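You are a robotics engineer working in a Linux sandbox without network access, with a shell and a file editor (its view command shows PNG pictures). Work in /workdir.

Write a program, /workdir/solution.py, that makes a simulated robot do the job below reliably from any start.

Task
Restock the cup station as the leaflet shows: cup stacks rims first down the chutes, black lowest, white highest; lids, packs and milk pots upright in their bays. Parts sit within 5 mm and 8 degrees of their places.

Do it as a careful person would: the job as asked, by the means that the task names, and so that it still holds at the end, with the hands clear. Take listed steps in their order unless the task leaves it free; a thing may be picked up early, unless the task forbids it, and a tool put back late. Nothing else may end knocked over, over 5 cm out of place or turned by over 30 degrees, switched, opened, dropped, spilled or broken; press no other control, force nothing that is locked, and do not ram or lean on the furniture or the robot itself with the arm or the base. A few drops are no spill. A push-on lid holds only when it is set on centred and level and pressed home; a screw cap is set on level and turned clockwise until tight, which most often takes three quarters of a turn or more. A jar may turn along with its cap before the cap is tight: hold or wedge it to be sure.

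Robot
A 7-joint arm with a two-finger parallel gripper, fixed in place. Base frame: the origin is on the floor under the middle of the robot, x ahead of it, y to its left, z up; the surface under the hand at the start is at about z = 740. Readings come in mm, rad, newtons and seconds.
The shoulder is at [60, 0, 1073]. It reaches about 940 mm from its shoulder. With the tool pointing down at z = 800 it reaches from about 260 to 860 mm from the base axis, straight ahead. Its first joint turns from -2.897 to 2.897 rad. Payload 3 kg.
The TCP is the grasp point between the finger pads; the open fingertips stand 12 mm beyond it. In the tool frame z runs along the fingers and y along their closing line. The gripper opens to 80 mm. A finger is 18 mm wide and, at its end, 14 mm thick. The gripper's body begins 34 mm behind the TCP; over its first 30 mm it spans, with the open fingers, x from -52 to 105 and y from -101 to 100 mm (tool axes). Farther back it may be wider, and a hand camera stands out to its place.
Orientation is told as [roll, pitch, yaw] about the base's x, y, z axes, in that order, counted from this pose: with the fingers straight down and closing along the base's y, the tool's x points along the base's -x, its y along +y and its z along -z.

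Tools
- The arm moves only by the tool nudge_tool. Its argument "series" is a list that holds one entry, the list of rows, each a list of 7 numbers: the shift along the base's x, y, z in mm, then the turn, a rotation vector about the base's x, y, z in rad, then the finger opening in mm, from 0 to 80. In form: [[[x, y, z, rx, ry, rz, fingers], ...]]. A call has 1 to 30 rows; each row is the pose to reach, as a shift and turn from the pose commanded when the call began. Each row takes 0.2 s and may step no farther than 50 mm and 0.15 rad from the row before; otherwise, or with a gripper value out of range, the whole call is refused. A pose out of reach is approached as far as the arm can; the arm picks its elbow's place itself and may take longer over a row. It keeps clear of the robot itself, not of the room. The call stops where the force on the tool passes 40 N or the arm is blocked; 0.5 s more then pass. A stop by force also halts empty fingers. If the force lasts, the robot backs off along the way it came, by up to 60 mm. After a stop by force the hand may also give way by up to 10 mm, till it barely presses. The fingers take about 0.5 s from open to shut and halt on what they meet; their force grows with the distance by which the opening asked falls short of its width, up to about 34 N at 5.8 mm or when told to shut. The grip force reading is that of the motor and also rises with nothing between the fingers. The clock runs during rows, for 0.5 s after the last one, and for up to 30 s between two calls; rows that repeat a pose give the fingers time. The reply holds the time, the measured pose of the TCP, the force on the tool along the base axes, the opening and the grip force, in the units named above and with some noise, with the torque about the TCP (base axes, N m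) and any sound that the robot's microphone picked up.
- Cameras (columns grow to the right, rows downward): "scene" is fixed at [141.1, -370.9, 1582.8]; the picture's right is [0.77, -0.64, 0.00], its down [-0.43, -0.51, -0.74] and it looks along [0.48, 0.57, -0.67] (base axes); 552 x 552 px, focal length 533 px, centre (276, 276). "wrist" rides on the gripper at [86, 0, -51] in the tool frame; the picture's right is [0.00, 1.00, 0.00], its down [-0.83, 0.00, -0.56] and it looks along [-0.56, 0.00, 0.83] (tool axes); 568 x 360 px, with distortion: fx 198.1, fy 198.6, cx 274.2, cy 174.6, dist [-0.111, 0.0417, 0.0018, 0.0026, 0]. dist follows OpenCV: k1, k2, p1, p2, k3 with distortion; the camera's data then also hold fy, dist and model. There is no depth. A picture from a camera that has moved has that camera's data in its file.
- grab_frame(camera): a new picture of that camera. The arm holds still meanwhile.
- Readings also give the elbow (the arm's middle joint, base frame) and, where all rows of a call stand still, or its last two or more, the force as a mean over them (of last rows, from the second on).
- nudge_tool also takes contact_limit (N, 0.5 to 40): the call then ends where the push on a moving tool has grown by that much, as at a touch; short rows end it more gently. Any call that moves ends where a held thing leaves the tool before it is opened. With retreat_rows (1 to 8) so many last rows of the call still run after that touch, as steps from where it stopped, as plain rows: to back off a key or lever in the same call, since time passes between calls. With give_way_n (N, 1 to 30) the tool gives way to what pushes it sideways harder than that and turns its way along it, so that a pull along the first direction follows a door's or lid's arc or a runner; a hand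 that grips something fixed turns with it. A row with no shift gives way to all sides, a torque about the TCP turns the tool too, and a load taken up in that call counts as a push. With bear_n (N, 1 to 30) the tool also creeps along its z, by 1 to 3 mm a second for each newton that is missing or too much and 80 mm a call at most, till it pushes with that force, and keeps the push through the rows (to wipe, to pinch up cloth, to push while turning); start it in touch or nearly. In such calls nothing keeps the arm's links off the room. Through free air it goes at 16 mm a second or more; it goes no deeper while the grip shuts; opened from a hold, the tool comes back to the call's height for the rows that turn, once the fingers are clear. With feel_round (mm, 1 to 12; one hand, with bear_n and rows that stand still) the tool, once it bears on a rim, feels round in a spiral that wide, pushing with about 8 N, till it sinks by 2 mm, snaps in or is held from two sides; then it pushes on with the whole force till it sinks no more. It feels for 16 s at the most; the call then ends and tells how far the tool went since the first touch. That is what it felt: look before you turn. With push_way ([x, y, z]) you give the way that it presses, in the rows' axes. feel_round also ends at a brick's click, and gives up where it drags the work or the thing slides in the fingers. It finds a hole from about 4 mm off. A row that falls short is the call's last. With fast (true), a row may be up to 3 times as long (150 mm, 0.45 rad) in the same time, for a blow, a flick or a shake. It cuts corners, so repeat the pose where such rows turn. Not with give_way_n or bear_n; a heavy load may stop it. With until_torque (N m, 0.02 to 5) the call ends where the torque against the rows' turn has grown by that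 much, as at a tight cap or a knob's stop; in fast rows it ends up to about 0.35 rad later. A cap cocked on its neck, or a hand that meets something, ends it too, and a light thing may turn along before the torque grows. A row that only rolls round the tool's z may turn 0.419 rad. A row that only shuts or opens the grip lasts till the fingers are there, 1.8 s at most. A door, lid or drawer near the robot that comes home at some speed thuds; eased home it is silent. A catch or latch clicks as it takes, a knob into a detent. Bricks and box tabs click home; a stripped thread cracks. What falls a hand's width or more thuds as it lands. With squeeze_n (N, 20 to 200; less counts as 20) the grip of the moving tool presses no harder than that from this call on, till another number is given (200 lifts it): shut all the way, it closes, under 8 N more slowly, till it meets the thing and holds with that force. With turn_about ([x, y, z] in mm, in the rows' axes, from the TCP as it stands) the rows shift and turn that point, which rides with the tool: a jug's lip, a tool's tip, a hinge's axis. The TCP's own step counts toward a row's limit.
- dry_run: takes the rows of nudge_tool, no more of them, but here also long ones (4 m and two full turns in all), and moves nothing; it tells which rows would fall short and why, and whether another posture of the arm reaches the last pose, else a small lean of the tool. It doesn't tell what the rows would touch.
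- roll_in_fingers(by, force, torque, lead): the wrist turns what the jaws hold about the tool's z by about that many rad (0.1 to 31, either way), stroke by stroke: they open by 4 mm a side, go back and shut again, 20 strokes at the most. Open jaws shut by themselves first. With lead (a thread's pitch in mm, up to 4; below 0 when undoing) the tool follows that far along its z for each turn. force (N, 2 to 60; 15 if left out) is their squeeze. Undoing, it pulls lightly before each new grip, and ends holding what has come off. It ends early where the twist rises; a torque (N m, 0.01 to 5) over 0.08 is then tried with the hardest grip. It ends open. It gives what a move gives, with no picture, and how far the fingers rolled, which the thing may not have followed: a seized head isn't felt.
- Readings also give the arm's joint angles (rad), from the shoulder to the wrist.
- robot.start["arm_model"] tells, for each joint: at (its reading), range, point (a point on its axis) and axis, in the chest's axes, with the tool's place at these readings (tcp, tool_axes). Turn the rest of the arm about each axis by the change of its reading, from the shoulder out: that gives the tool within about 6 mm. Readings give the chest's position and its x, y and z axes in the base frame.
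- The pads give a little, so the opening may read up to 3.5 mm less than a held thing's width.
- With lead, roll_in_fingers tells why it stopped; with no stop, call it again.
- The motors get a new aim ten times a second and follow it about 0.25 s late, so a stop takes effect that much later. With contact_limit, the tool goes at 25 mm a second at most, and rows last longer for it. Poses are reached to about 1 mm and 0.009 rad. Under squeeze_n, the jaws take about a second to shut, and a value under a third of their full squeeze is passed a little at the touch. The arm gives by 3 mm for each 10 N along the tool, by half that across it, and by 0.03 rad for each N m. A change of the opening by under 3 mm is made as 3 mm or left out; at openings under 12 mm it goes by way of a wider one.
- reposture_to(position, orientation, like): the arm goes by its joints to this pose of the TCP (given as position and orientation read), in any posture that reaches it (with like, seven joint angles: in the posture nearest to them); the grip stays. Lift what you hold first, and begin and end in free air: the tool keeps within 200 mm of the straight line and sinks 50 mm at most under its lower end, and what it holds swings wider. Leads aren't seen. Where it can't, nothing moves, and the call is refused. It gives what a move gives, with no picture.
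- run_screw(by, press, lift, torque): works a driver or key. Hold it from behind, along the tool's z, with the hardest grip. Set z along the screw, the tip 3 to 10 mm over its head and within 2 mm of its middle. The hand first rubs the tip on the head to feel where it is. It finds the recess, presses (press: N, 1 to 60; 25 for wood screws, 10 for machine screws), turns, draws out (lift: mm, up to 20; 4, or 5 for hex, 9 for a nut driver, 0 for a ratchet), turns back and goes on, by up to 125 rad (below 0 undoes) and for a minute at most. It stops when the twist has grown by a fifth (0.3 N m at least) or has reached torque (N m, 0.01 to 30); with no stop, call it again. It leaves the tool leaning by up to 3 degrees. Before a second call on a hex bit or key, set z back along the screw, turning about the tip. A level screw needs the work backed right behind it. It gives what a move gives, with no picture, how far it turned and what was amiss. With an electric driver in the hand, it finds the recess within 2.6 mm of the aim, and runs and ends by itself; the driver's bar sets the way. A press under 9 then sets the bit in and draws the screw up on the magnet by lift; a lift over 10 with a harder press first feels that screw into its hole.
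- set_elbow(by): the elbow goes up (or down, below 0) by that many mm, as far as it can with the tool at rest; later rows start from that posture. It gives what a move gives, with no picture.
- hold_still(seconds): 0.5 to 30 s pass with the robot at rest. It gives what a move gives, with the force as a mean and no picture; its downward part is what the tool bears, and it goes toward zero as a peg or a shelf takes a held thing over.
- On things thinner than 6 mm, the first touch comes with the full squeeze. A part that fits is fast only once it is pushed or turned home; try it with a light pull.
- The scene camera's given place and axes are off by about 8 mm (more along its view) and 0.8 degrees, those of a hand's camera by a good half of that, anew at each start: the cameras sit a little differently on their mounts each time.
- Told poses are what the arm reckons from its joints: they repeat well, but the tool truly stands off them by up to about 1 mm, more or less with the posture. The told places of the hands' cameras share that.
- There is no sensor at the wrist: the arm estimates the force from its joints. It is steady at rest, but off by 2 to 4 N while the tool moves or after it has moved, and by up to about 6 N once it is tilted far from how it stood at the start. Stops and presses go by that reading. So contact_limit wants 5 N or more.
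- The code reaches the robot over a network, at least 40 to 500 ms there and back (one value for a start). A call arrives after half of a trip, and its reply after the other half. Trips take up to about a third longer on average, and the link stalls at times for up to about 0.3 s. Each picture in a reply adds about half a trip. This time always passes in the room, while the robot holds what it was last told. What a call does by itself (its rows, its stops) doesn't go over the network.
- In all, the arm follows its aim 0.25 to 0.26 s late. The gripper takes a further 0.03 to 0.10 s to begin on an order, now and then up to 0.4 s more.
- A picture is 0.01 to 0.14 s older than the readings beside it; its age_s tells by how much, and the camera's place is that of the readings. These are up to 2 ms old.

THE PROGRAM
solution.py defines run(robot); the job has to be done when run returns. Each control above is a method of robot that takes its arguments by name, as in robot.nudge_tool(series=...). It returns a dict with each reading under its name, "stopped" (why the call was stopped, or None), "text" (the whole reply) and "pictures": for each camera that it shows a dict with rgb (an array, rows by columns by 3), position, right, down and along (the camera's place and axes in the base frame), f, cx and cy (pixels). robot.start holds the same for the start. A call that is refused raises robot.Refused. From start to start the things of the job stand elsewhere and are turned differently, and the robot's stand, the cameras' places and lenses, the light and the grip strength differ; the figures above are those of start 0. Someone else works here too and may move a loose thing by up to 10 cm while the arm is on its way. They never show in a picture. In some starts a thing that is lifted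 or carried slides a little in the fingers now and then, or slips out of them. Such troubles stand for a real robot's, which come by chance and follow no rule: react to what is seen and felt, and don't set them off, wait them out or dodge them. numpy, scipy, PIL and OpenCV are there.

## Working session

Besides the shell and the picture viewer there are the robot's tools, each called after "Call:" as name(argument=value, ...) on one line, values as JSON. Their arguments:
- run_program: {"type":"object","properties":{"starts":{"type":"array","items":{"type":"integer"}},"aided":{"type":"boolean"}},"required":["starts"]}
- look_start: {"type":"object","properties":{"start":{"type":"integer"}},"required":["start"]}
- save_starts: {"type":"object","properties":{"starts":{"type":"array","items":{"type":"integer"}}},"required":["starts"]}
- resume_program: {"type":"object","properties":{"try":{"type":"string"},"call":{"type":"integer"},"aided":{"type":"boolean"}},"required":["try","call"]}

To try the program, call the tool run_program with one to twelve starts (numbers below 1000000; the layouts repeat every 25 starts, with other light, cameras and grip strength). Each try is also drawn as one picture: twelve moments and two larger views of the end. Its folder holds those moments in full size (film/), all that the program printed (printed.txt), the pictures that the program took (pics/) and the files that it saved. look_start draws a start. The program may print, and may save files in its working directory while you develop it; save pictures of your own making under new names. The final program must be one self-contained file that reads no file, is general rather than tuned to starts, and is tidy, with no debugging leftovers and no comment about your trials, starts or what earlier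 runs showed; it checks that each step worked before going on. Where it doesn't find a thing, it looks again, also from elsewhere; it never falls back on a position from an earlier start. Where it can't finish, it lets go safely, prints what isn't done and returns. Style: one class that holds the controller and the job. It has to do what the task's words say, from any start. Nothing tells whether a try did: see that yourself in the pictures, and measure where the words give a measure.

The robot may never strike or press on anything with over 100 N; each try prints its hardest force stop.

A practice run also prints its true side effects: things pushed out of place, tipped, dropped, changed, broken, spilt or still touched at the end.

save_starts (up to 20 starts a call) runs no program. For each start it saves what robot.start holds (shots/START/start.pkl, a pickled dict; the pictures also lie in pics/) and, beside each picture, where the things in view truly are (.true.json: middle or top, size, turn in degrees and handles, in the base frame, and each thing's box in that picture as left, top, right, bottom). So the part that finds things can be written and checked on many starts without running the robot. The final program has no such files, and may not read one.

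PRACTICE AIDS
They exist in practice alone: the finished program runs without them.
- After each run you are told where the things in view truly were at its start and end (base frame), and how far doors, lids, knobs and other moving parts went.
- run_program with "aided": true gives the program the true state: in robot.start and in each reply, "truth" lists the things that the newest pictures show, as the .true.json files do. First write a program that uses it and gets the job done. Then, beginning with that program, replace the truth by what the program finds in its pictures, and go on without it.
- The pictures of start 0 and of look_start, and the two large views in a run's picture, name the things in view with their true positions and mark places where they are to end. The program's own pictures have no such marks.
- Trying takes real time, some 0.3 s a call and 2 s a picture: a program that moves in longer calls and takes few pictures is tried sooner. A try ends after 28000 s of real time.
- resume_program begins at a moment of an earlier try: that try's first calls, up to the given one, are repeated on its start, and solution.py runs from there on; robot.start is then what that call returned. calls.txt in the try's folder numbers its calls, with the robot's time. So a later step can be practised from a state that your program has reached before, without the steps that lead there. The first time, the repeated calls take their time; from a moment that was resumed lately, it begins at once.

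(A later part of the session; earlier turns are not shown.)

```bash
cd /workdir; cat src/c_cam.py src/d_arm.py src/e_path.py
```

```text
class Setback(Exception):
    """A step did not work out."""


class Restocker:
    """The controller and the job."""

    def __init__(self, robot):
        self.robot = robot
        self.reading = robot.start
        self.opening = 80.0
        self.mount = np.eye(4)
        self.station = None
        self.home = None
        self.unsure = False
        self.shelf = []
        self.parts = []
        self.lost = []
        self.held = None
        self.errand = None
        self.way_out = []
        self.steps = [[Record(sort=sort, seat=seat, part=None) for sort, seat in step] for step in STEPS]
        self.slots = sum(self.steps, [])
        self.random = np.random.default_rng(0)
        self.learn_arm(robot.start)

    # ----- pictures -----

    def view(self, picture, on_hand=True):
        """A picture with its camera and a mask of what the hand leaves free."""
        told = pose(picture["position"])
        axes = np.array([picture[name] for name in ("right", "down", "along")], float).T
        told[:3, :3] = Rotation.from_matrix(axes).as_matrix()
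        rgb = np.asarray(picture["rgb"], np.float32)
        view = Record(rgb=rgb, grey=rgb.mean(2), told=told, on_hand=on_hand, tool=self.tool(),
                      focus=np.array([picture["f"], picture.get("fy", picture["f"])]),
                      centre=np.array([picture["cx"], picture["cy"]]),
                      lens=picture.get("dist", [0] * 5), tones=None,
                      free=np.ones(rgb.shape[:2], np.uint8))
        smooth = cv2.GaussianBlur(rgb, (0, 0), 0.9)
        view.smooth, view.slopes = smooth, np.stack(np.gradient(smooth, axis=(1, 0)), -1)
        view.grain = max(1.5, 2 * float(np.median(norm(view.slopes, axis=(2, 3)))))
        if on_hand:
            palm = block((-18, 21), (-101, 101), (-46, -35))
            for s in moved(view.tool, self.fingers(self.reading["grip_width"]) + [palm]):
                outline = cv2.convexHull(self.project(view, skin([s], 25)).astype(np.int32))
                cv2.fillConvexPoly(view.free, outline, 0)
        view.free = cv2.erode(view.free, np.ones((9, 9) if on_hand else (3, 3)), borderValue=0)
        return view

    def look(self):
        if self.held:
            self.held.pose = self.tool() @ self.held.hold
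        return self.view(self.robot.grab_frame(camera="wrist")["pictures"]["wrist"])

    def eye(self, view):
        """The camera's pose, with the measured error of its mount taken out."""
        return view.told @ self.mount if view.on_hand else view.told

    def project(self, view, points):
        eye = self.eye(view)
        local = (points - eye[:3, 3]) @ eye[:3, :3]
        x, y = np.moveaxis(np.clip(local[..., :2] / np.maximum(local[..., 2:], 1e-3), -4, 4), -1, 0)
        k1, k2, p1, p2, k3 = view.lens
        r = x * x + y * y
        gain = 1 + r * (k1 + r * (k2 + r * k3))
        bent = np.stack([x * gain + 2 * p1 * x * y + p2 * (r + 2 * x * x),
                         y * gain + 2 * p2 * x * y + p1 * (r + 2 * y * y)], -1)
        return bent * view.focus + view.centre

    def rays(self, view, pixels):
        """The directions in which the camera sees some pixels."""
        flat = cv2.undistortPoints((pixels - view.centre)[:, None] / view.focus, np.eye(3), np.array(view.lens, float))
        return np.c_[flat[:, 0], np.ones(len(flat))] @ self.eye(view)[:3, :3].T

    def flatten(self, view, image, points):
        """The picture as it falls on a grid of points, and where it is valid."""
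        pixels = self.project(view, points).astype(np.float32)
        return (cv2.remap(image, pixels, None, cv2.INTER_LINEAR, borderMode=cv2.BORDER_REPLICATE),
                cv2.remap(view.free, pixels, None, cv2.INTER_NEAREST) > 0)

    @staticmethod
    def floor_grid(frame, xs, ys, z):
        """A level grid of points in a frame, with y along the rows."""
        return carry(frame, np.stack(np.broadcast_arrays(xs[None], ys[:, None], z), -1))

    @staticmethod
    def fingers(opening):
        return [s for side in (0, 180)
                for s in moved(spin(Z, side) @ pose(Y * opening / 2), FINGER)]

    # ----- matching models to pictures -----

    def cast(self, view, frames, edges):
        """Where edge samples fall in a picture, and the direction toward their inside."""
        pixels = self.project(view, carry(frames, edges[:, :3]))
        way = unit(self.project(view, carry(frames, edges[:, :3] + 0.3 * edges[:, 3:6])) - pixels)
        return pixels, way[..., ::-1] * (1, -1)

    @staticmethod
    def pick_pixels(image, pixels):
        columns = np.clip(pixels[..., 0] + 0.5, 0, image.shape[1] - 1).astype(int)
        rows = np.clip(pixels[..., 1] + 0.5, 0, image.shape[0] - 1).astype(int)
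        return image[rows, columns]

    def in_sight(self, view, points, solids):
        seen = self.pick_pixels(view.free, self.project(view, points)) > 0
        return seen & ~hidden(self.eye(view)[:3, 3], points, solids)

    def agreement(self, view, frames, edges):
        """For each pose of a model, how well each of its samples lies on an edge, up to 1."""
        pixels, inward = self.cast(view, frames, edges)
        slopes = self.pick_pixels(view.slopes, pixels)
        across = np.einsum("...cd,...d->...c", slopes, inward)
        power = (slopes ** 2).sum((-1, -2))
        fit = (across ** 2).sum(-1) / (power + 1e-9)
        score = (2 * fit - 1) * power / (power + view.grain ** 2)
        score = np.where(across.sum(-1) * edges[:, 6] < 0, np.minimum(score, 0), score)
        return np.maximum(score, -0.2) * self.pick_pixels(view.free, pixels)

    def seek(self, views, model, frame, trials):
        """Of some poses near a frame, the one at which a model's edges fit best, with its score."""
        total, count = np.zeros(len(trials)), 0
        for view in views:
            edges = model(view, frame)
            count += len(edges)
            for first in range(0, len(trials) if len(edges) else 0, 1000):
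                batch = slice(first, first + 1000)
                total[batch] += self.agreement(view, trials[batch], edges).sum(1)
        return total.max() / max(count, 20), trials[total.argmax()]

    def trace(self, view, frame, edges, reach):
        """The nearest edges in a picture: their pixels, normals and trust."""
        pixels, inward = self.cast(view, frame, edges)
        steps = np.arange(-reach - 0.5, reach + 0.51, 0.25)
        line = pixels[:, None] + steps[:, None] * inward[:, None]
        side = 0.8 * inward[:, None, ::-1] * (1, -1)
        profile = sum(sample(view.rgb, line + k * side) for k in (-1, 0, 1)) / 3
        slope = gaussian_filter1d(profile[:, 4:] - profile[:, :-4], 1.2, axis=1, mode="nearest")
        strength = norm(slope, axis=2) * (slope.sum(2) * edges[:, 6:] >= 0)
        peak = np.zeros(strength.shape, bool)
        peak[:, 1:-1] = (strength[:, 1:-1] > strength[:, :-2]) & (strength[:, 1:-1] >= strength[:, 2:])
        liking = peak * strength * np.exp(-(steps[2:-2] / reach) ** 2)
        best = np.clip(liking.argmax(1), 1, strength.shape[1] - 2)
        before, at, after = (strength[np.arange(len(best)), best + k] for k in (-1, 0, 1))
        offset = steps[best + 2] + 0.125 * (before - after) / np.minimum(before - 2 * at + after, -1e-6)
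        trust = peak.any(1) * np.clip(at / (3 * view.grain) - 0.4, 0, 1)
        return pixels + (offset * (trust > 0))[:, None] * inward, inward, trust

    def fit(self, views, model, place, slack, reaches=(4, 2.5, 1.5, 1.5)):
        """The numbers that lay a model's edges on those in the pictures.

        place(numbers) gives the model's pose, model(view, pose) its edges in sight, and
        slack how far each number may be expected to lie from zero.
        """
        slack = np.asarray(slack, float)
        numbers = np.zeros(len(slack))
        for reach in reaches:
            frame = place(numbers)
            matches = []
            for view in views:
                edges = model(view, frame)
                if len(edges):
                    matches.append((view, edges[:, :3], *self.trace(view, frame, edges, reach)))

            def misses(values):
                trial = place(values)
                gaps = [((self.project(view, carry(trial, points)) - pixels) * normals).sum(1)
                        for view, points, pixels, normals, _ in matches]
                return np.concatenate([*gaps, values / slack])

            trust = np.concatenate([*(match[4] for match in matches), np.ones(len(slack))])
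            for _ in range(5):
                miss = misses(numbers)
                rates = np.transpose([misses(numbers + step) - miss for step in np.diag(slack * 0.01)])
                weights = trust / (1 + (miss / (0.25 * reach)) ** 2)
                weights[-len(slack):] = 1
                normal = rates.T * weights
                numbers = numbers - np.linalg.solve(normal @ rates, normal @ miss) * slack * 0.01
        miss = misses(numbers)[:-len(slack)]
        return numbers, float((trust[:-len(slack)] * (np.abs(miss) < 0.8)).sum() / max(len(miss), 1))

    # ----- the arm -----

    def tool(self):
        """The measured pose of the tool."""
        turn = Rotation.from_euler("xyz", self.reading["orientation"]).as_rotvec()
        return pose(self.reading["position"], turn) @ DOWN

    def joints(self):
        return np.array(self.reading["joint angles"], float)

    def learn_arm(self, start):
        model = start["arm_model"]
        chest = pose(start["chest position"])
        chest[:3, :3] = np.array(start["chest axes"]).T
        tool = pose(model["tcp"], Rotation.from_matrix(np.array(model["tool_axes"]).T).as_rotvec())
        low, high = np.array(model["range"], float).T
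        points = carry(chest, model["point"])
        axes = unit(np.array(model["axis"]) @ chest[:3, :3].T)
        twists = np.zeros((7, 4, 4))
        twists[:, :3, :3] = np.cross(np.eye(3), axes[:, None])
        twists[:, :3, 3] = np.cross(points, axes)
        self.arm = Record(rest=np.array(model["at"]), low=low, high=high, tool=chest @ tool,
                          points=points, axes=axes, twists=twists)
        self.shoulder = points[1]

    def forward(self, joints):
        """The tool's poses and each joint's place and axis, for rows of joint angles."""
        arm, angles = self.arm, (joints - self.arm.rest)[..., None, None]
        links = np.eye(4) + np.sin(angles) * arm.twists + (1 - np.cos(angles)) * (arm.twists @ arm.twists)
        for k in range(1, 7):
            links[:, k] = links[:, k - 1] @ links[:, k]
        turns = links[..., :3, :3]
        points = (turns @ arm.points[..., None])[..., 0] + links[..., :3, 3]
        return links[:, 6] @ arm.tool, points, (turns @ arm.axes[..., None])[..., 0]

    def inverse(self, tools, joints, rounds=14):
        """Joint angles near given ones for some tool poses, and which of them are reached."""
        low, high = self.arm.low + 0.06, self.arm.high - 0.06
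        joints = first = np.clip(np.broadcast_to(joints, (len(tools), 7)), low, high)
        for left in range(rounds, 0, -1):
            reached, points, axes = self.forward(joints)
            shift, turn = difference(reached, tools)
            error = np.c_[shift / 300, turn]
            levers = np.cross(axes, reached[:, None, :3, 3] - points) / 300
            jacobian = np.concatenate([levers, axes], 2).swapaxes(1, 2)
            ease = np.clip(np.minimum(joints - low, high - joints) / 0.25, 0.02, 1)
            weighted = jacobian * (ease * [1, 1, 0.3, 1, 1, 1, 1])[:, None]
            wish = np.zeros_like(joints)
            if left > 9:
                wish += (np.maximum(low + 0.35 - joints, 0) - np.maximum(joints - high + 0.35, 0)) / 2
                wish[:, 2] += 0.15 * (first - joints)[:, 2]
            wanted = error[..., None] - jacobian @ wish[..., None]
            pull = np.linalg.solve(weighted @ jacobian.swapaxes(1, 2) + 3e-4 * np.eye(6), wanted)
            step = wish + (weighted.swapaxes(1, 2) @ pull)[..., 0]
            step /= np.maximum(1, 2 * np.abs(step).max(1, keepdims=True))
            joints = np.clip(joints + step, low, high)
        return joints, norm(error, axis=1) < 0.003

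    def postures(self, tools, elbow=0):
        """Joint angles for tool poses, with the elbow up, or out to one side and the wrist turned over."""
        wrist = tools[:, :3, 3] - 200 * tools[:, :3, 2] - self.shoulder
        seed = [-elbow, 0.7, 1.1 * elbow, 2.3, -2.2 * elbow, 0.8, 0] if elbow else [0, 0.3, 0, 1.9, 0, 0.9, 0]
        joints = np.tile(seed, (len(tools), 1))
        joints[:, 0] += np.arctan2(wrist[:, 1], wrist[:, 0])
        rest = inv(self.forward(joints)[0]) @ tools
        roll = np.arctan2(rest[:, 1, 0] - rest[:, 0, 1], rest[:, 0, 0] + rest[:, 1, 1])
        least = (self.arm.low[6] + self.arm.high[6]) / 2 - np.pi
        joints[:, 6] = (roll - least) % (2 * np.pi) + least
        return self.inverse(tools, joints, 30)

    def strain(self, joints):
        """How near the joints are to their limits: 0 when far, over 1 when too near."""
        spare = np.minimum(joints - self.arm.low, self.arm.high - joints).min(-1)
        return np.clip((0.4 - spare) / 0.3, 0, None)

    def heed(self, reading):
        """Takes in a reply, and notices when the load is gone."""
        self.reading, part = reading, self.held
        if part and ("left the tool" in str(reading["stopped"]) or reading["grip_width"] < 12):
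            self.held = None
            self.forget(part)
            raise Setback(f"the {part.sort.name} slipped out of the fingers")

    def send(self, rows, **options):
        rows = [[float(value) for value in row] + [float(self.opening)] for row in rows]
        self.heed(self.robot.nudge_tool(series=[rows], **options))

    def glide(self, goal, touch=None):
        """Moves the tool straight to a pose, till a touch if asked; tells whether it arrived."""
        shift, turn = difference(self.tool(), goal)
        stride = 5 if touch else 22 if self.held else 30
        count = int(np.clip(max(norm(shift) / stride, norm(turn) / 0.08), 0, 28)) + 2
        shares = np.arange(1, count + 1) / count
        if not touch:
            shares = (shares + (1 - np.cos(np.pi * shares)) / 2) / 2
        self.send(np.outer(shares, np.r_[shift, turn]), **({"contact_limit": touch} if touch else {}))
        return not self.reading["stopped"] and norm(difference(self.tool(), goal)[0]) < 3

    def settle(self, goal):
        """Takes out what is left between the measured pose and the goal."""
        for _ in range(4):
            shift, turn = difference(self.tool(), goal)
            if norm(shift) < 0.35 and norm(turn) < 0.003:
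                break
            self.glide(goal)

    def grip(self, opening):
        """Opens the fingers, or shuts them gently; returns the gap between them."""
        self.opening = opening
        self.send(np.zeros((2, 6)), squeeze_n=20)
        return self.reading["grip_width"]

    def swing(self, joints):
        """Moves by the joints, in legs short enough to keep to the checked way."""
        start = self.joints()
        legs = int(np.max(np.abs(joints - start) / [1.0, 0.8, 0.8, 1.2, 1.2, 1.2, 3.0])) + 1
        for via in np.linspace(start, joints, legs + 1)[1:]:
            tool = self.forward(via[None])[0][0]
            angles = Rotation.from_matrix((tool @ DOWN)[:3, :3]).as_euler("xyz")
            self.heed(self.robot.reposture_to(
                position=tool[:3, 3].tolist(), orientation=angles.tolist(), like=via.tolist()))
            if self.reading["stopped"]:
                raise Setback("the arm was stopped: " + str(self.reading["stopped"]))
    # ----- free paths -----

    def obstacles(self, without=None, layer=0):
        """All solids in the robot's frame, the table first; a layer on it may stand for loose parts."""
        column = ring(115, 0) + self.shoulder * (1, 1, 0)
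        solids = [block((-2000, 2000), (-2000, 2000), (0, TABLE + layer)),
                  solid(column, column + Z * (self.shoulder[2] + 110))]
        return solids + moved(self.station, STATION) + self.shelf + self.part_solids(without or self.held)

    def part_solids(self, without=None):
        return [s for part in self.parts if part is not without for s in moved(part.pose, part.kind.solids)]

    @staticmethod
    def hand_points(opening):
        finger = FINGER_POINTS + Y * opening / 2
        return np.vstack([PALM_POINTS, finger, finger * (1, -1, 1)])

    def moving_points(self):
        """The hand and its load, with room for the load to slide, in the tool's frame."""
        points = self.hand_points(self.reading["grip_width"])
        if self.held:
            kind = self.held.kind
            load = np.vstack([kind.points, kind.points[kind.points[:, 2] < 1] - SAG * kind.height * Z])
            points = np.vstack([points, carry(self.held.hold, load)])
        return points

    def arm_room(self, joints, solids):
        """How far the forearm and the wrist stay from the solids."""
        _, points, axes = self.forward(joints)
        forearm = points[:, 5:6] - np.arange(0, 400, 35)[:, None] * axes[:, 4:5]
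        flank = [forearm[:, :5] + side * axes[:, 5:6] for side in (40, 75)]
        centres = np.concatenate([forearm, *flank, (points[:, 5:6] + points[:, 6:]) / 2], 1)
        return clearance(centres, solids[:1] + solids[2:], 100) - 57

    def layer(self):
        """The height of the tallest part that may still stand anywhere on the table."""
        return max([slot.sort.kind.height for slot in self.slots if not slot.part], default=CUP.height)

    def detours(self, start, goal, count):
        """Joint angles by way of which the arm may get round something between two postures."""
        bases = np.linspace(start, goal, 3)
        tools = self.forward(bases)[0]
        inward = unit((self.shoulder - tools[:, :3, 3]) * (1, 1, 0))
        steps = [pose(Z * rise + inward * pull) @ tools
                 for rise, pull in product((0, 45, 100, 170, 260), (0, 60, 130, 210, -70))][1:]
        near, reached = self.inverse(np.concatenate(steps), np.tile(bases, (len(steps), 1)), 18)
        far = start + (goal - start) * self.random.random((count, 7))
        far[:, [1, 3, 5]] += self.random.uniform((-0.9, -1.2, -0.2), (0.2, 0.2, 0.6), (count, 3))
        lane = pose(lattice((-250, -170, -80, 80, 170, 250), (-165, -195), (45 + self.layer(), 150)))
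        lane = self.station @ lane[:, None] @ spin(Z, range(0, 360, 45)) @ DOWN
        front, usable = self.postures(lane.reshape(-1, 4, 4))
        joints = np.vstack([near[reached], far, front[usable & bool(self.held)]])
        return joints[self.strain(joints) < 1]

    def route(self, goal, margin, count):
        """The stops of a short way to some joint angles that is clear and keeps a load low, or None."""
        stops, points = np.array([self.joints(), goal]), self.moving_points()
        solids = self.obstacles(layer=self.layer())

        def room(joints, points):
            tools = self.forward(joints)[0]
            return np.minimum(clearance(carry(tools, points), solids, 20), self.arm_room(joints, solids))

        ends, spare = self.forward(stops)[0][:, :3, 3], room(stops, points)

        def clear(joints, points):
            away = norm(self.forward(joints)[0][:, None, :3, 3] - ends, axis=2)
            return room(joints, points) >= np.minimum(margin, (spare - 2 + away * margin / 180).min(1))

        def passable(first, last):
            way = np.linspace(first, last, int(norm((last - first) * LEVERS) / 15) + 2)
            return clear(way[::3], points[::8]).all() and clear(way, points).all()

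        if passable(*stops):
            return [goal]
        detours = self.detours(*stops, count)
        stops = np.vstack([stops, detours[clear(detours, points)]])
        _, depth, height = carry(inv(self.station), self.forward(stops)[0][:, :3, 3]).T
        fall = (height + 6 * np.maximum(-200 - depth, 0)) * bool(self.held)
        costs = norm((stops[:, None] - stops) * LEVERS, axis=2) * (1 + (fall[:, None] + fall) / 200) + 80
        checked = set()
        while (before := dijkstra(costs, indices=1, return_predecessors=True)[1])[0] >= 0:
            chain = [0]
            while chain[-1] != 1:
                chain.append(before[chain[-1]])
            for leg in zip(chain, chain[1:]):
                if leg not in checked and not passable(*stops[list(leg)]):
                    costs[leg] = costs[leg[::-1]] = 0
                    break
                checked.add(leg)
            else:
                return list(stops[chain[1:]])
        return None

    def find_route(self, goal):
        for margin, count in ((18, 60), (12, 120), (7, 200)):
            if stops := self.route(goal, margin, count):
                return stops
        raise Setback("no free way for the arm")

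    def travel(self, goal):
        for joints in self.find_route(goal):
            self.swing(joints)

    def vantage(self, point, distance, side, tilt=20):
        """Joint angles that aim the camera at a point, or None.

        The camera stands to the given side of the hand, in degrees from the station's
        front. Where that is out of reach or too near to something, the view leans.
        """
        sight = spin(Y, -20)[:3, 2]
        outward = unit((point - self.shoulder) * (1, 1, 0))
        leans, sides = np.array(list(product((0, 12, -12, 24, 36, 48), (0, 25, -25)))).T
        upright = pose(turn=difference(np.eye(4), self.station)[1]) @ spin(Z, 90 + side + sides)
        tools = (pose(point) @ spin(np.cross(outward, Z), leans) @ upright @ spin(Y, tilt) @ DOWN
                 @ pose(-distance * sight - CAMERA))
        joints, reached = self.postures(tools)
        solids = self.obstacles(layer=self.layer())
        room = clearance(carry(tools, self.moving_points()), solids, 40)
        good = np.flatnonzero(reached & (room > 25) & (self.arm_room(joints, solids) > 25)
                              & (self.strain(joints) < 1))
        return joints[good[0]] if len(good) else None

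    def look_at(self, point, distance, side, tilt=20):
        """A list with a picture of a point of the station's frame; empty if none can be had."""
        joints = self.vantage(carry(self.station, [point])[0], distance, side, tilt)
        if joints is None:
            return []
        self.travel(joints)
        return [self.look()]
```

```bash
cd /workdir; cat src/f_station.py src/g_parts.py
```

```text
    # ----- finding the station -----

    def guess_station(self, views):
        """The likeliest poses of the dark station on the light table, best first."""
        step = 8
        xs, ys = np.arange(-200, 1200, step), np.arange(-1100, 1100, step)
        both = (-185, -175, -165, 165, 175, 185)
        layers = ((0, 0.7, lattice(range(-220, 221, 10), (-135, -125), [0])),
                  (0, 0.3, lattice((-235, 235), range(-120, 0, 10), [0])),
                  (PLATE_TOP, 0.7, lattice(range(-95, 96, 10), (-95, -85, -75), [0])),
                  (PLATE_TOP, -0.4, lattice(range(-95, 96, 10), (-45, -25, -5), [0])),
                  (PLATE_TOP, -0.4, lattice((-135, -125, 125, 135), range(-95, 0, 10), [0])),
                  (70, -0.3, lattice(range(-95, 96, 10), (20, 35, 50), [0])),
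                  (70, -0.4, lattice(both, range(-90, 100, 15), [0])),
                  (150, -0.2, lattice(both, range(0, 100, 15), [0])))
        maps = {z: 0 for z, _, _ in layers}
        for view, z in product(views, maps):
            light = np.minimum(view.grey / np.percentile(view.grey, 90), 0.7) - 0.4
            light, valid = self.flatten(view, light, self.floor_grid(pose(Z * TABLE), xs, ys, z))
            maps[z] = maps[z] + cv2.GaussianBlur(light * valid, (0, 0), 0.7) / len(views)
        found = []
        for yaw in range(0, 360, 4):
            score = 0
            for z, weight, points in layers:
                kernel = np.zeros((71, 71), np.float32)
                cells = (carry(spin(Z, yaw), points) / step).round().astype(int) + 35
                np.add.at(kernel, (cells[:, 1], cells[:, 0]), weight / len(points))
                score += cv2.filter2D(maps[z], -1, kernel, borderType=cv2.BORDER_CONSTANT)
            facing = (xs * np.sin(yaw * DEG) - ys[:, None] * np.cos(yaw * DEG)) < -200
            _, best, _, (column, row) = cv2.minMaxLoc(score * facing)
            found.append((best, pose((xs[column], ys[row], TABLE)) @ spin(Z, yaw)))
        return sorted(found, key=lambda entry: -entry[0])

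    def station_edges(self, view, frame):
        """The edges of the milk plate and its wells, the foot and the towers that are in sight."""
        eye = carry(inv(frame), [self.eye(view)[:3, 3]])[0]
        rims = np.vstack([edge(ring(WELL_RADIUS, 0, 48)[::-1] + well, 1) for well in WELLS])
        level = np.vstack([rims, edge(PLATE.corners[[1, 5, 7, 3]], 1)])
        facing = (np.cross(level[:, 3:6], Z) * unit(eye - level[:, :3])).sum(1)
        foot = silhouette(FOOT.corners, eye, -1, 8)
        edges = np.vstack([level[np.r_[facing[:len(rims)] > -0.1, facing[len(rims):] < 0]],
                           foot[~hidden(eye, foot[:, :3], [PLATE])]])
        edges = edges[~hidden(eye, edges[:, :3], TOWERS + [PACK_BAYS] + LID_BAYS)]
        for x, side in zip(TOWER_FACES, (-X, X, -X, X)):
            line = edge([(x, y, z) for y, z in TOWER_SIDE], -1, 6, closed=False)
            rim, toward = np.cross(X, line[:, 3:6]), eye - line[:, :3]
            line[:, 3:6] *= np.sign((np.cross(line[:, 3:6], toward) * (rim + side)).sum(1))[:, None]
            grazed = (toward @ side > 0) != ((toward * rim).sum(1) > 0)
            backed = hidden(eye, eye + 4 * (2.5 * (rim + side) - toward), TOWERS + [PACK_BAYS])
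            edges = np.vstack([edges, line[grazed & ~backed]])
        return edges[self.in_sight(view, carry(frame, edges[:, :3]), self.part_solids())]

    def seek_station(self, view, span, degrees):
        """The pose near the one believed at which the station's edges fit a picture best."""
        shifts = np.arange(-span, span + 1, 2.5)
        turns = spin(Z, np.arange(-degrees, degrees + 0.1, 1.25))
        steps = (pose(lattice(shifts, shifts, [0]))[:, None] @ turns).reshape(-1, 4, 4)
        return self.seek([view], lambda *seen: self.station_edges(*seen)[::3], self.station,
                         self.station @ steps)

    def shift_station(self, frame):
        """Takes the station, with all that is in it, to stand level at a new pose."""
        self.station = pose((*frame[:2, 3], TABLE), Z * np.arctan2(frame[1, 0], frame[0, 0]))
        for slot in self.slots:
            if slot.part:
                slot.part.pose = self.station @ slot.seat

    def fit_station(self, views):
        """The station's pose as some pictures show it, and how well it fits."""
        def place(numbers):
            return self.station @ pose(numbers[:3], Z * numbers[3])

        numbers, quality = self.fit(views, self.station_edges, place, (2, 2, 1, 0.01))
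        return place(numbers), quality

    def sight_station(self, view):
        """The station's pose by one picture, which has to bear out the one believed."""
        frame, quality = self.fit_station([view])
        if quality < 0.25 or apart(frame, self.station) > 5:
            self.unsure = True
            raise Setback("the station is not quite where it was")
        return frame

    def locate_station(self):
        """Looks where the station stands now."""
        views = [view for shot in STATION_SHOTS[:3] for view in self.look_at(*shot)]
        for span in (15, 100) if views else []:
            before = self.station
            self.shift_station(self.seek_station(views[0], span, 7.5)[1])
            frame, quality = self.fit_station(views)
            self.shift_station(frame if quality > 0.3 else before)
            if quality > 0.3:
                self.unsure = False
                return
        raise Setback("the station cannot be made out")

    def calibrate(self, views):
        """Finds the station's pose and the error of the camera's mount together."""
        slack = np.array([4, 4, 4, 0.012, 0.012, 0.012, 10, 10, 0.05])
        marks = np.vstack([WELLS, lattice((-170, 170), [-60], [100])])
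        start = self.station

        def place(numbers):
            self.mount = pose(numbers[:3], numbers[3:6])
            self.station = start @ pose((*numbers[6:8], 0), Z * numbers[8])
            return self.station

        def misses(numbers):
            points = carry(place(numbers), marks)
            return np.concatenate([*((self.project(view, points) - seen).ravel()
                                     for view, seen in sightings), numbers / slack])

        rough = np.zeros(9)
        for span in (25, 10):
            sightings = [(view, self.project(view, carry(self.seek_station(view, span, 1.25)[1], marks)))
                         for view in views]
            rough = least_squares(misses, rough, loss="cauchy", f_scale=2, x_scale=slack).x
            place(rough)
        fine, quality = self.fit(views, self.station_edges, lambda numbers: place(rough + numbers), slack)
        place(rough + fine)
        return quality

    def find_shelf(self, views):
        """Places the shelf by its own and the leaflet's edges; tells how well they fit."""
        towers = moved(self.station, TOWERS)

        def model(view, frame):
            eye = carry(inv(frame), [self.eye(view)[:3, 3]])[0]
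            board = silhouette(SHELF_BOARD.corners, eye, 0, 12)
            edges = np.vstack([board[~hidden(eye, board[:, :3], SHELF[1:2])], edge(LEAFLET, 1, 12)])
            return edges[self.in_sight(view, carry(frame, edges[:, :3]), towers)]

        frame = self.station @ pose(Y * 175)
        for xs, ys, yaws in (([0], range(-60, 91, 3), range(-12, 13)), (range(-120, 121, 3), [0], [0]),
                             (range(-4, 5, 2), range(-4, 5, 2), np.arange(-1, 1.1, 0.5))):
            steps = (pose(lattice(xs, ys, [0]))[:, None] @ spin(Z, yaws)).reshape(-1, 4, 4)
            score, frame = self.seek(views, model, frame, frame @ steps)
        self.shelf = moved(frame, SHELF + WALLS)
        return score

    # ----- finding the parts -----

    def furniture(self):
        return moved(self.station, TOWERS + [PACK_BAYS, PLATE] + LID_BAYS) + self.shelf

    def tones(self, view):
        """Lightness and warmth of each pixel, against the table's colour in that picture."""
        if view.tones is None:
            spots = carry(self.station, lattice(range(-600, 601, 30), range(-220, 400, 30), [0]))
            spots = spots[self.in_sight(view, spots, self.furniture() + moved(self.station, [FOOT]))]
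            if len(spots) > 15:
                white = np.median(sample(view.smooth, self.project(view, spots)), 0)
            else:
                white = np.percentile(view.smooth, 85, axis=(0, 1))
            colour = view.smooth / np.maximum(white, 30).astype(np.float32)
            light = colour.mean(2)
            view.tones = np.dstack([light, (colour[..., 0] - colour[..., 2]) / (light + 0.03)])
        return view.tones

    @staticmethod
    def painted(tones, paint):
        return ((tones > paint[::2]) & (tones < paint[1::2])).all(-1)

    def outline(self, part):
        """The edge model of a part among the other things."""
        others = self.furniture() + self.part_solids(part)

        def model(view, frame):
            eye = carry(inv(frame), [self.eye(view)[:3, 3]])[0]
            step = max(1.5, norm(eye - Z * part.kind.height / 2) / 70)
            lines = [(silhouette(body.corners, eye, 0, step), body) for body in part.sort.outlined]
            lines += [(edge(mark, 0, step), None) for mark in part.kind.marks if eye[2] > mark[0, 2] + 5]
            edges = np.vstack([
                line[~hidden(eye, line[:, :3], [body for body in part.kind.bodies if body is not own])]
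                for line, own in lines])
            return edges[self.in_sight(view, carry(frame, edges[:, :3]), others)]

        return model

    def colour_match(self, part, views):
        """The share of a part's surface that shows the paints of its sort."""
        others = self.furniture() + self.part_solids(part)
        shares = []
        for patch, paint in part.sort.patches:
            points, normals = carry(part.pose, patch[:, :3]), patch[:, 3:] @ part.pose[:3, :3].T
            hits = []
            for view in views:
                slant = (unit(self.eye(view)[:3, 3] - points) * normals).sum(1)
                seen = points[((slant > 0.25) | (slant == 0)) & self.in_sight(view, points, others)]
                hits += list(self.painted(self.pick_pixels(self.tones(view), self.project(view, seen)), paint))
            if len(hits) > 4:
                shares.append(np.mean(hits))
        return min(shares, default=0)

    def best_views(self, part, views, count=4):
        """The pictures that show most of a part from nearest."""
        model = self.outline(part)
        middle = carry(part.pose, [Z * part.kind.height / 2])
        near = [view for view in views if self.in_sight(view, middle, [])[0]]
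        sizes = [len(model(view, part.pose)) for view in near]
        return [near[k] for k in np.argsort(sizes)[::-1][:count] if sizes[k] > 12]

    def likeness(self, part, views):
        """How well a part's edges and colours fit the pictures, up to 1."""
        edges = self.seek(views, self.outline(part), part.pose, part.pose[None])[0]
        return edges * min(1, 0.2 + self.colour_match(part, views))

    def refine(self, part, views, reaches=(3, 2, 1.5)):
        """Shifts and turns a part on the table till it fits the pictures."""
        start = part.pose

        def place(numbers):
            frame = pose(turn=Z * numbers[2]) @ start
            frame[:3, 3] = start[:3, 3] + (*numbers[:2], 0)
            return frame

        slack = (5, 5, 1e-6 if part.kind.disc and start[2, 2] ** 2 > 0.9 else 0.15)
        part.pose = place(self.fit(views, self.outline(part), place, slack, reaches)[0])

    def hints(self, kind, views):
        """Places where a part of some kind may stand, by its round top or its filling's colour."""
        xs, ys = np.arange(-640, 640, 2.0), np.arange(-330, 420, 2.0)
        radius, z = kind.disc or (0, 75)
        grid = self.floor_grid(self.station, xs, ys, z)
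        offsets = np.arange(-16, 17) * 2.0
        spokes = offsets + 1j * offsets[:, None]
        kernel = np.exp(-((np.abs(spokes) - radius) / 1.8) ** 2)
        kernel = kernel / kernel.sum() * np.exp(2j * np.angle(spokes))
        total, weights = 0, 0.4
        for view in views:
            eye = self.eye(view)[:3, 3]
            if kind.disc:
                flat, valid = self.flatten(view, view.smooth, grid)
                down, across = np.gradient(flat, axis=(0, 1))
                power = (across ** 2 + down ** 2).sum(2) + (view.grain / 1.5) ** 2
                score = (cv2.filter2D((across ** 2 - down ** 2).sum(2) / power, -1, kernel.real)
                         + cv2.filter2D((2 * across * down).sum(2) / power, -1, kernel.imag))
            else:
                filled = sum(self.painted(self.tones(view), paint) for paint in (WOOD, GOLD, NAVY)) > 0
                flat, valid = self.flatten(view, filled.astype(np.float32), grid)
                score = cv2.GaussianBlur(flat, (0, 0), 5) - 0.5 * cv2.GaussianBlur(flat, (0, 0), 16)
            coarse = grid[2::5, 2::5]
            free = ~hidden(eye, coarse.reshape(-1, 3), self.furniture()).reshape(coarse.shape[:2])
            steep = free * unit(eye - coarse)[..., 2].clip(0) ** 3
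            weight = cv2.erode(cv2.resize(steep, valid.shape[::-1]) * valid, np.ones((9, 9)))
            total, weights = total + weight * score, weights + weight
        score = cv2.GaussianBlur(total / weights, (0, 0), 0.8)
        peaks = (score == cv2.dilate(score, np.ones((21, 21)))) & (score > 0.13)
        return (grid[peaks] - z * Z)[np.argsort(-score[peaks])]

    def room_for(self, part):
        """Whether a part could be where it is believed to be, for the other things there."""
        points = carry(part.pose, part.kind.points)[None]
        return clearance(points, moved(self.station, STATION) + self.shelf + self.part_solids(part), 1)[0] > -4.5

    def classify(self, part, sorts, views):
        """Gives a part the sort whose colours it shows best; tells how well."""
        matches = []
        for part.sort in sorts:
            matches.append(self.colour_match(part, views))
        part.sort = sorts[np.argmax(matches)]
        return max(matches)

    def examine(self, sorts, spot, views):
        """The best account of an upright part of one of some like sorts near a spot."""
        part = Record(kind=sorts[0].kind, sort=sorts[0], pose=pose(spot), slot=None, hemmed=None,
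                      distinct=0.3, score=0)
        views = self.best_views(part, views)
        if not views:
            return part
        if self.classify(part, sorts, views) < 0.15:
            return part
        if not part.kind.disc:
            model, shifts = self.outline(part), pose(lattice(range(-15, 16, 3), range(-15, 16, 3), [0]))
            frames = part.pose @ spin(Z, range(0, 180, 10))
            part.pose = max((self.seek(views, model, frame, shifts @ frame) for frame in frames),
                            key=lambda entry: entry[0])[1]
            self.classify(part, sorts, views)
        self.refine(part, views)
        part.score = self.likeness(part, views) * self.room_for(part)
        return part

    def missing(self, sort):
        return sort.count - sum(part.sort is sort for part in self.parts)

    def forget(self, part):
        self.parts = [other for other in self.parts if other is not part]
        self.lost.append(part)

    def presence(self, part, view):
        """How well a picture shows a part where it is believed to be; 1 if it cannot tell."""
        model = self.outline(part)
        if norm(self.eye(view)[:3, 3] - part.pose[:3, 3]) > 450 or len(model(view, part.pose)) < 35:
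            return 1
        shifts = np.arange(-3, 3.1, 1)
        return self.seek([view], model, part.pose, pose(lattice(shifts, shifts, [0])) @ part.pose)[0]

    def review(self, view):
        """Checks that the loose parts near the hand are still where they were."""
        gone = [part for part in self.loose() if norm((part.pose - view.tool)[:2, 3]) < 230
                and self.presence(part, view) < part.distinct]
        for part in gone:
            self.forget(part)
        if gone:
            raise Setback(f"the {gone[0].sort.name} is not seen where it was")

    def find_parts(self, views):
        """Adds the parts that the pictures show and that are still missing."""
        for kind in (CUP, PACK, LID, POT):
            sorts = [sort for sort in SORTS if sort.kind is kind]
            wanted = sum(self.missing(sort) for sort in sorts)
            if not wanted:
                continue
            solids = moved(self.station, [FOOT]) + self.part_solids()
            spots = [spot for spot in self.hints(kind, views)
                     if clearance(spot[None, None] + 3 * Z, solids, 10)[0] > 8]
            found = [self.examine(sorts, spot, views) for spot in spots[:wanted + 6]]
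            for part in sorted(found, key=lambda part: -part.score):
                if part.score > LIKENESS and self.missing(part.sort) and self.room_for(part):
                    self.parts.append(part)
```

```bash
cd /workdir; cat src/h_plan.py
```

```text
    # ----- planning -----

    @staticmethod
    def grasp(level, lean, skew=0, roll=0):
        """The tool's pose in a part's frame; with a lean over 0 the camera is on top."""
        return (pose(np.multiply.outer(level, Z)) @ spin(Z, skew) @ spin(Y, lean) @ spin(X, roll)
                @ DOWN @ inv(PADS))

    def holds(self, kind):
        """The ways to hold a kind of part for putting it in its place, each with its cost."""
        handling = HANDLING[kind.name]
        return [(abs(lean) / 15 + (level - handling.levels[0]) / 3, inv(self.grasp(level, lean)))
                for level, lean in product(handling.levels, handling.leans)]

    @staticmethod
    def worth(room):
        """What some room round the hand is worth: the first few mm count most."""
        return room + 2 * np.minimum(room - 6, 0)

    def approach(self, part, frames, holds, costs, opening, back, like=None):
        """The best of some ways to bring the hand to a part's pose and away again, or None.

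        The hand comes down from a safe height and covers the last stretch against the
        vector back. Room counts for a way; its cost, strained joints and a posture unlike
        the one given count against it.
        """
        solids, hand = self.obstacles(part), self.hand_points(opening)
        frames, holds = np.broadcast_arrays(frames, holds)
        tools, room = frames @ inv(holds), np.full(len(frames), np.inf)
        for points in (hand[::8], hand):
            rows = np.flatnonzero(room > LEAST_ROOM)
            room[rows] = clearance(carry(tools[rows], points), solids, AMPLE_ROOM)
        rows = np.flatnonzero(room > LEAST_ROOM)
        best = None
        for elbow in (0, 1, -1):
            prices = costs[rows] + 8 * abs(elbow)
            if not len(rows) or best and best.merit > (self.worth(room[rows]) - prices).max() - 1:
                break
            joints, reached = self.postures(tools[rows], elbow)
            strain = self.strain(joints)
            usable = reached & (strain < 1) & (self.arm_room(joints, solids) > LEAST_ROOM)
            prices += np.abs(joints - (joints if like is None else like)) @ (0, 0, 1.5, 0, 1.5, 0, 0.5)
            hopes = self.worth(room[rows]) - prices - 5 * strain
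            for k in [k for k in np.argsort(-hopes) if usable[k]][:20]:
                if best and best.merit > hopes[k] - 1:
                    break
                plan = Record(part=part, frame=frames[rows[k]], hold=holds[rows[k]], opening=opening, back=back)
                if self.lead_away(plan, joints[k], solids):
                    plan.merit -= prices[k]
                    best = plan if not best or plan.merit > best.merit else best
        return best

    def lead_away(self, plan, joints, solids):
        """Completes a plan with the best climb to the safe height; tells whether there is one."""
        tool, kind = plan.frame @ inv(plan.hold), plan.part.kind
        hand = carry(tool, self.hand_points(plan.opening))
        load = carry(plan.frame, kind.points)
        shares, drifts = np.linspace(0, 1, 7), np.array([0, -0.3, 0.5, -0.7, 1, -1.2])
        near = (clearance(hand + np.outer(shares, plan.back)[:, None], solids, AMPLE_ROOM) + shares).min()
        if near < LEAST_ROOM:
            return False
        sunk = load - SAG * kind.height * plan.frame[:3, 2]
        lowest = min(hand[:, 2].min(), sunk[:, 2].min())
        rises = max(15, TABLE + self.layer() + 18 - lowest - plan.back[2]) + np.arange(0, 100, 15)
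        free = clearance(sunk + plan.back + np.outer(rises, Z)[:, None], solids, 15 if kind is PACK else 2)
        rise = rises[free.argmax()]
        climbs = rise * (Z + np.outer(drifts, unit((tool[:3, 3] - self.shoulder) * (1, 1, 0))))
        ways = plan.back + climbs[:, None] * shares[:, None] ** 1.5
        stops = pose(ways[:, ::2]) @ tool
        angles, reached = self.inverse(stops.reshape(-1, 4, 4), joints, 18)
        rooms = np.where(reached, self.arm_room(angles, solids), -1).reshape(-1, 4).min(1)
        strains = np.maximum(self.strain(angles).reshape(-1, 4).max(1), self.strain(joints))
        plan.merit = -np.inf
        for k in np.flatnonzero((rooms > LEAST_ROOM) & (strains < 1)):
            room, cost = min(near, rooms[k]), 5 * strains[k] + abs(drifts[k])
            if self.worth(room) - cost > plan.merit:
                room = min(room, clearance(hand + ways[k, 1:, None], solids, AMPLE_ROOM).min(),
                           clearance(load + ways[k, 1:, None], solids, AMPLE_ROOM).min() + 4)
                if room > LEAST_ROOM and self.worth(room) - cost > plan.merit:
                    plan.merit, plan.room = self.worth(room) - cost, room
                    plan.high, plan.joints = stops[k, -1], angles[4 * k + 3]
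                    plan.swept = np.vstack([hand, load]) + np.vstack([0 * Z, ways[k]])[:, None]
        return plan.merit > -np.inf

    def plan_pick(self, part, hold, like=None):
        """How to take a part from the table so that it is held in some way."""
        turns = spin(Z, HANDLING[part.kind.name].turns)
        return self.approach(part, part.pose @ turns, hold, np.zeros(len(turns)),
                             part.kind.width + PICK_GAP, 50 * Z, like)

    def plan_release(self, part, slot, hold):
        """How to put a part that is held in some way into its place."""
        handling = HANDLING[part.kind.name]
        seat, turns = self.station @ slot.seat, spin(Z, handling.turns)
        frames = np.concatenate([seat @ release @ turns for _, release in handling.releases])
        costs = np.repeat([cost for cost, _ in handling.releases], len(turns)).astype(float)
        camera = (frames @ inv(hold))[:, :3, 0]
        if part.kind is CUP:
            costs += 2 * (1 + camera @ seat[:3, 1])
        elif part.kind is PACK:
            costs += 1 + camera @ seat[:3, 0] * np.sign(slot.seat[0, 3])
        return self.approach(part, frames, hold, costs, part.kind.width + RELEASE_GAP,
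                             seat[:3, 2] * (handling.depth + 12), np.zeros(7))

    def plan_transfer(self, slot, parts):
        """Of some parts, the one that best goes to a place, with the ways to do it; or None."""
        best = None
        for cost, hold in self.holds(slot.sort.kind):
            if best and best.merit > 3 * AMPLE_ROOM - cost - 5:
                continue
            release = self.plan_release(parts[0], slot, hold)
            for part in parts:
                if release and (not best or AMPLE_ROOM + 2 * release.merit - cost > best.merit + 1):
                    pick = self.plan_pick(part, hold, release.joints)
                    merit = pick and pick.merit + 2 * release.merit - cost
                    if pick and (not best or merit > best.merit):
                        best = Record(slot=slot, pick=pick, release=release, merit=merit)
        return best

    def plan_rescue(self, part):
        """Any way to take a part off the table, be it askew, that lets it be stood up again; or None."""
        handling, leans = HANDLING[part.kind.name], (0, 12, -12, 25, -25, 37, -37, 45, 53, -50, 65, 80)
        if part.kind is not PACK:
            groups = [(part.kind.width, lattice(handling.levels, leans, range(0, 360, 12)), 0)]
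        else:
            grips = lattice((74, 90), leans, range(0, 360, 15))
            narrow = np.abs(grips[:, 2] % 180 - 90) < 20
            groups = [(width, grips[which], roll) for roll in (0, 12, -12, 22, -22)
                      for width, which in ((PACK.width, ~narrow), (25, narrow))]
        best = None
        for width, grips, roll in groups:
            if best and best.merit > AMPLE_ROOM - abs(roll) / 4 - 2:
                continue
            levels, slants, skews = grips.T
            tools = self.grasp(levels, slants, skews, roll)
            costs = abs(roll) / 4 + np.abs(slants) / 40 + (levels - levels.min()) / 10
            if part.kind is PACK:
                costs += np.abs((skews + 45) % 90 - 45) / 8
            clear = carry(tools, PALM_POINTS)[..., 2].min(1) > 6
            plan = self.approach(part, part.pose, inv(tools[clear]), costs[clear], width + PICK_GAP, 50 * Z)
            best = plan if plan and (not best or plan.merit > best.merit) else best
        return best

    def plan_set_down(self, part):
        """How to stand the held part on a free patch of the table, or None."""
        spots = carry(self.station, lattice(range(-480, 481, 20), range(-150, 121, 18), [0]))
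        taken = moved(self.station, STATION) + moved(self.home, STATION) + self.shelf + self.part_solids(part)
        if part.kind is not POT:
            taken += moved(self.station, [block((-230, 230), (-400, 0), (0, 100))])
        free = clearance(spots[:, None] + np.outer((5, 20, 80), Z), taken, 110) - part.kind.width / 2
        costs = (np.abs(norm(spots - self.shoulder, axis=1) - 600) / 60 + norm(spots - part.pose[:3, 3], axis=1) / 150
                 - free / 8)
        best = [k for k in np.argsort(costs) if free[k] > 22][:150:3]
        turns = spin(Z, range(0, 360, 20))
        frames = (pose(spots[best] + 0.5 * Z)[:, None] @ turns).reshape(-1, 4, 4)
        return self.approach(part, frames, part.hold, np.repeat(costs[best], len(turns)),
                             part.gap + PICK_GAP, 50 * Z, self.joints())

    def loose(self, sort=None):
        """The known parts that lie about on the table, all or those of one sort."""
        return [part for part in self.parts
                if not part.slot and part is not self.held and (sort is None or part.sort is sort)]

    def imagine(self, loose, filled, station):
        """A copy of the controller to plan in, with other loose parts, filled places and station's pose."""
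        twin = copy(self)
        twin.station = station
        twin.parts = loose + [Record(kind=slot.sort.kind, pose=station @ slot.seat) for slot in filled]
        return twin

    def cleared(self, part):
        """A copy of the controller to plan in, in which only one part lies about."""
        return self.imagine([part], [slot for slot in self.slots if slot.part], self.station)

    def in_the_way(self, swept, part=None):
        """The loose parts, but for one, that some moving points come near to, nearest first."""
        others = [other for other in self.loose() if other is not part]
        gaps = [clearance(swept, moved(other.pose, other.kind.solids), 20).min() for other in others]
        return [others[k] for k in np.argsort(gaps) if gaps[k] < 8]

    def plan_clearing(self, parts, depth=2):
        """How to take away one of some parts, or else one that is in the way of that; or None."""
        plan = next(filter(None, map(self.plan_rescue, parts)), None)
        for part in parts if depth else []:
            if not plan and (way := self.cleared(part).plan_rescue(part)):
                plan = self.plan_clearing(self.in_the_way(way.swept, part), depth - 1)
        return plan

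    def plan_making_way(self, slot):
        """How to take away a part because of which a place cannot be filled, or None."""
        parts, holds = self.loose(slot.sort), [hold for _, hold in self.holds(slot.sort.kind)]
        if any(self.plan_release(parts[0], slot, hold) for hold in holds):
            return self.plan_clearing(parts)
        twin = self.cleared(parts[0])
        way = next(filter(None, (twin.plan_release(parts[0], slot, hold) for hold in holds)), None)
        return way and self.plan_clearing(self.in_the_way(way.swept))

    def access(self, part, station):
        """The room for taking a part when it is the only one about and the chutes are full."""
        if carry(inv(self.home), [part.pose[:3, 3]])[0, 1] < 40:
            return AMPLE_ROOM
        chutes = [slot for slot in self.slots if slot.sort.kind is CUP]
        plan = self.imagine([part], chutes, station).plan_rescue(part)
        return plan.room if plan else 0

    def hemmed_in(self):
        """The loose parts that stand too close behind the station."""
        for part in self.loose():
            if part.hemmed is None:
                part.hemmed = self.access(part, self.home) < 5
        return [part for part in self.loose() if part.hemmed]

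    def plan_slide(self, part):
        """A pose of the station that frees a part, with the parts in the way of sliding it there."""
        away = -np.sign(carry(inv(self.home), [part.pose[:3, 3]])[0, 0])
        options = []
        for x, y in product((60, 100, 130), (0, -40)):
            goal = self.home @ pose((away * x, y, 0))
            swept = carry(self.home @ pose(np.linspace((0, 0, 0), (away * x, y, 0), 10)), STATION_POINTS)
            blockers = self.in_the_way(swept, part)
            if clearance(swept, self.shelf, 10).min() > 4 and (room := self.access(part, goal)):
                options.append((self.worth(room) - norm((x, y)) / 40 - 3 * len(blockers), goal, blockers))
        return max(options, key=lambda option: option[0], default=(0, None, []))[1:]
```

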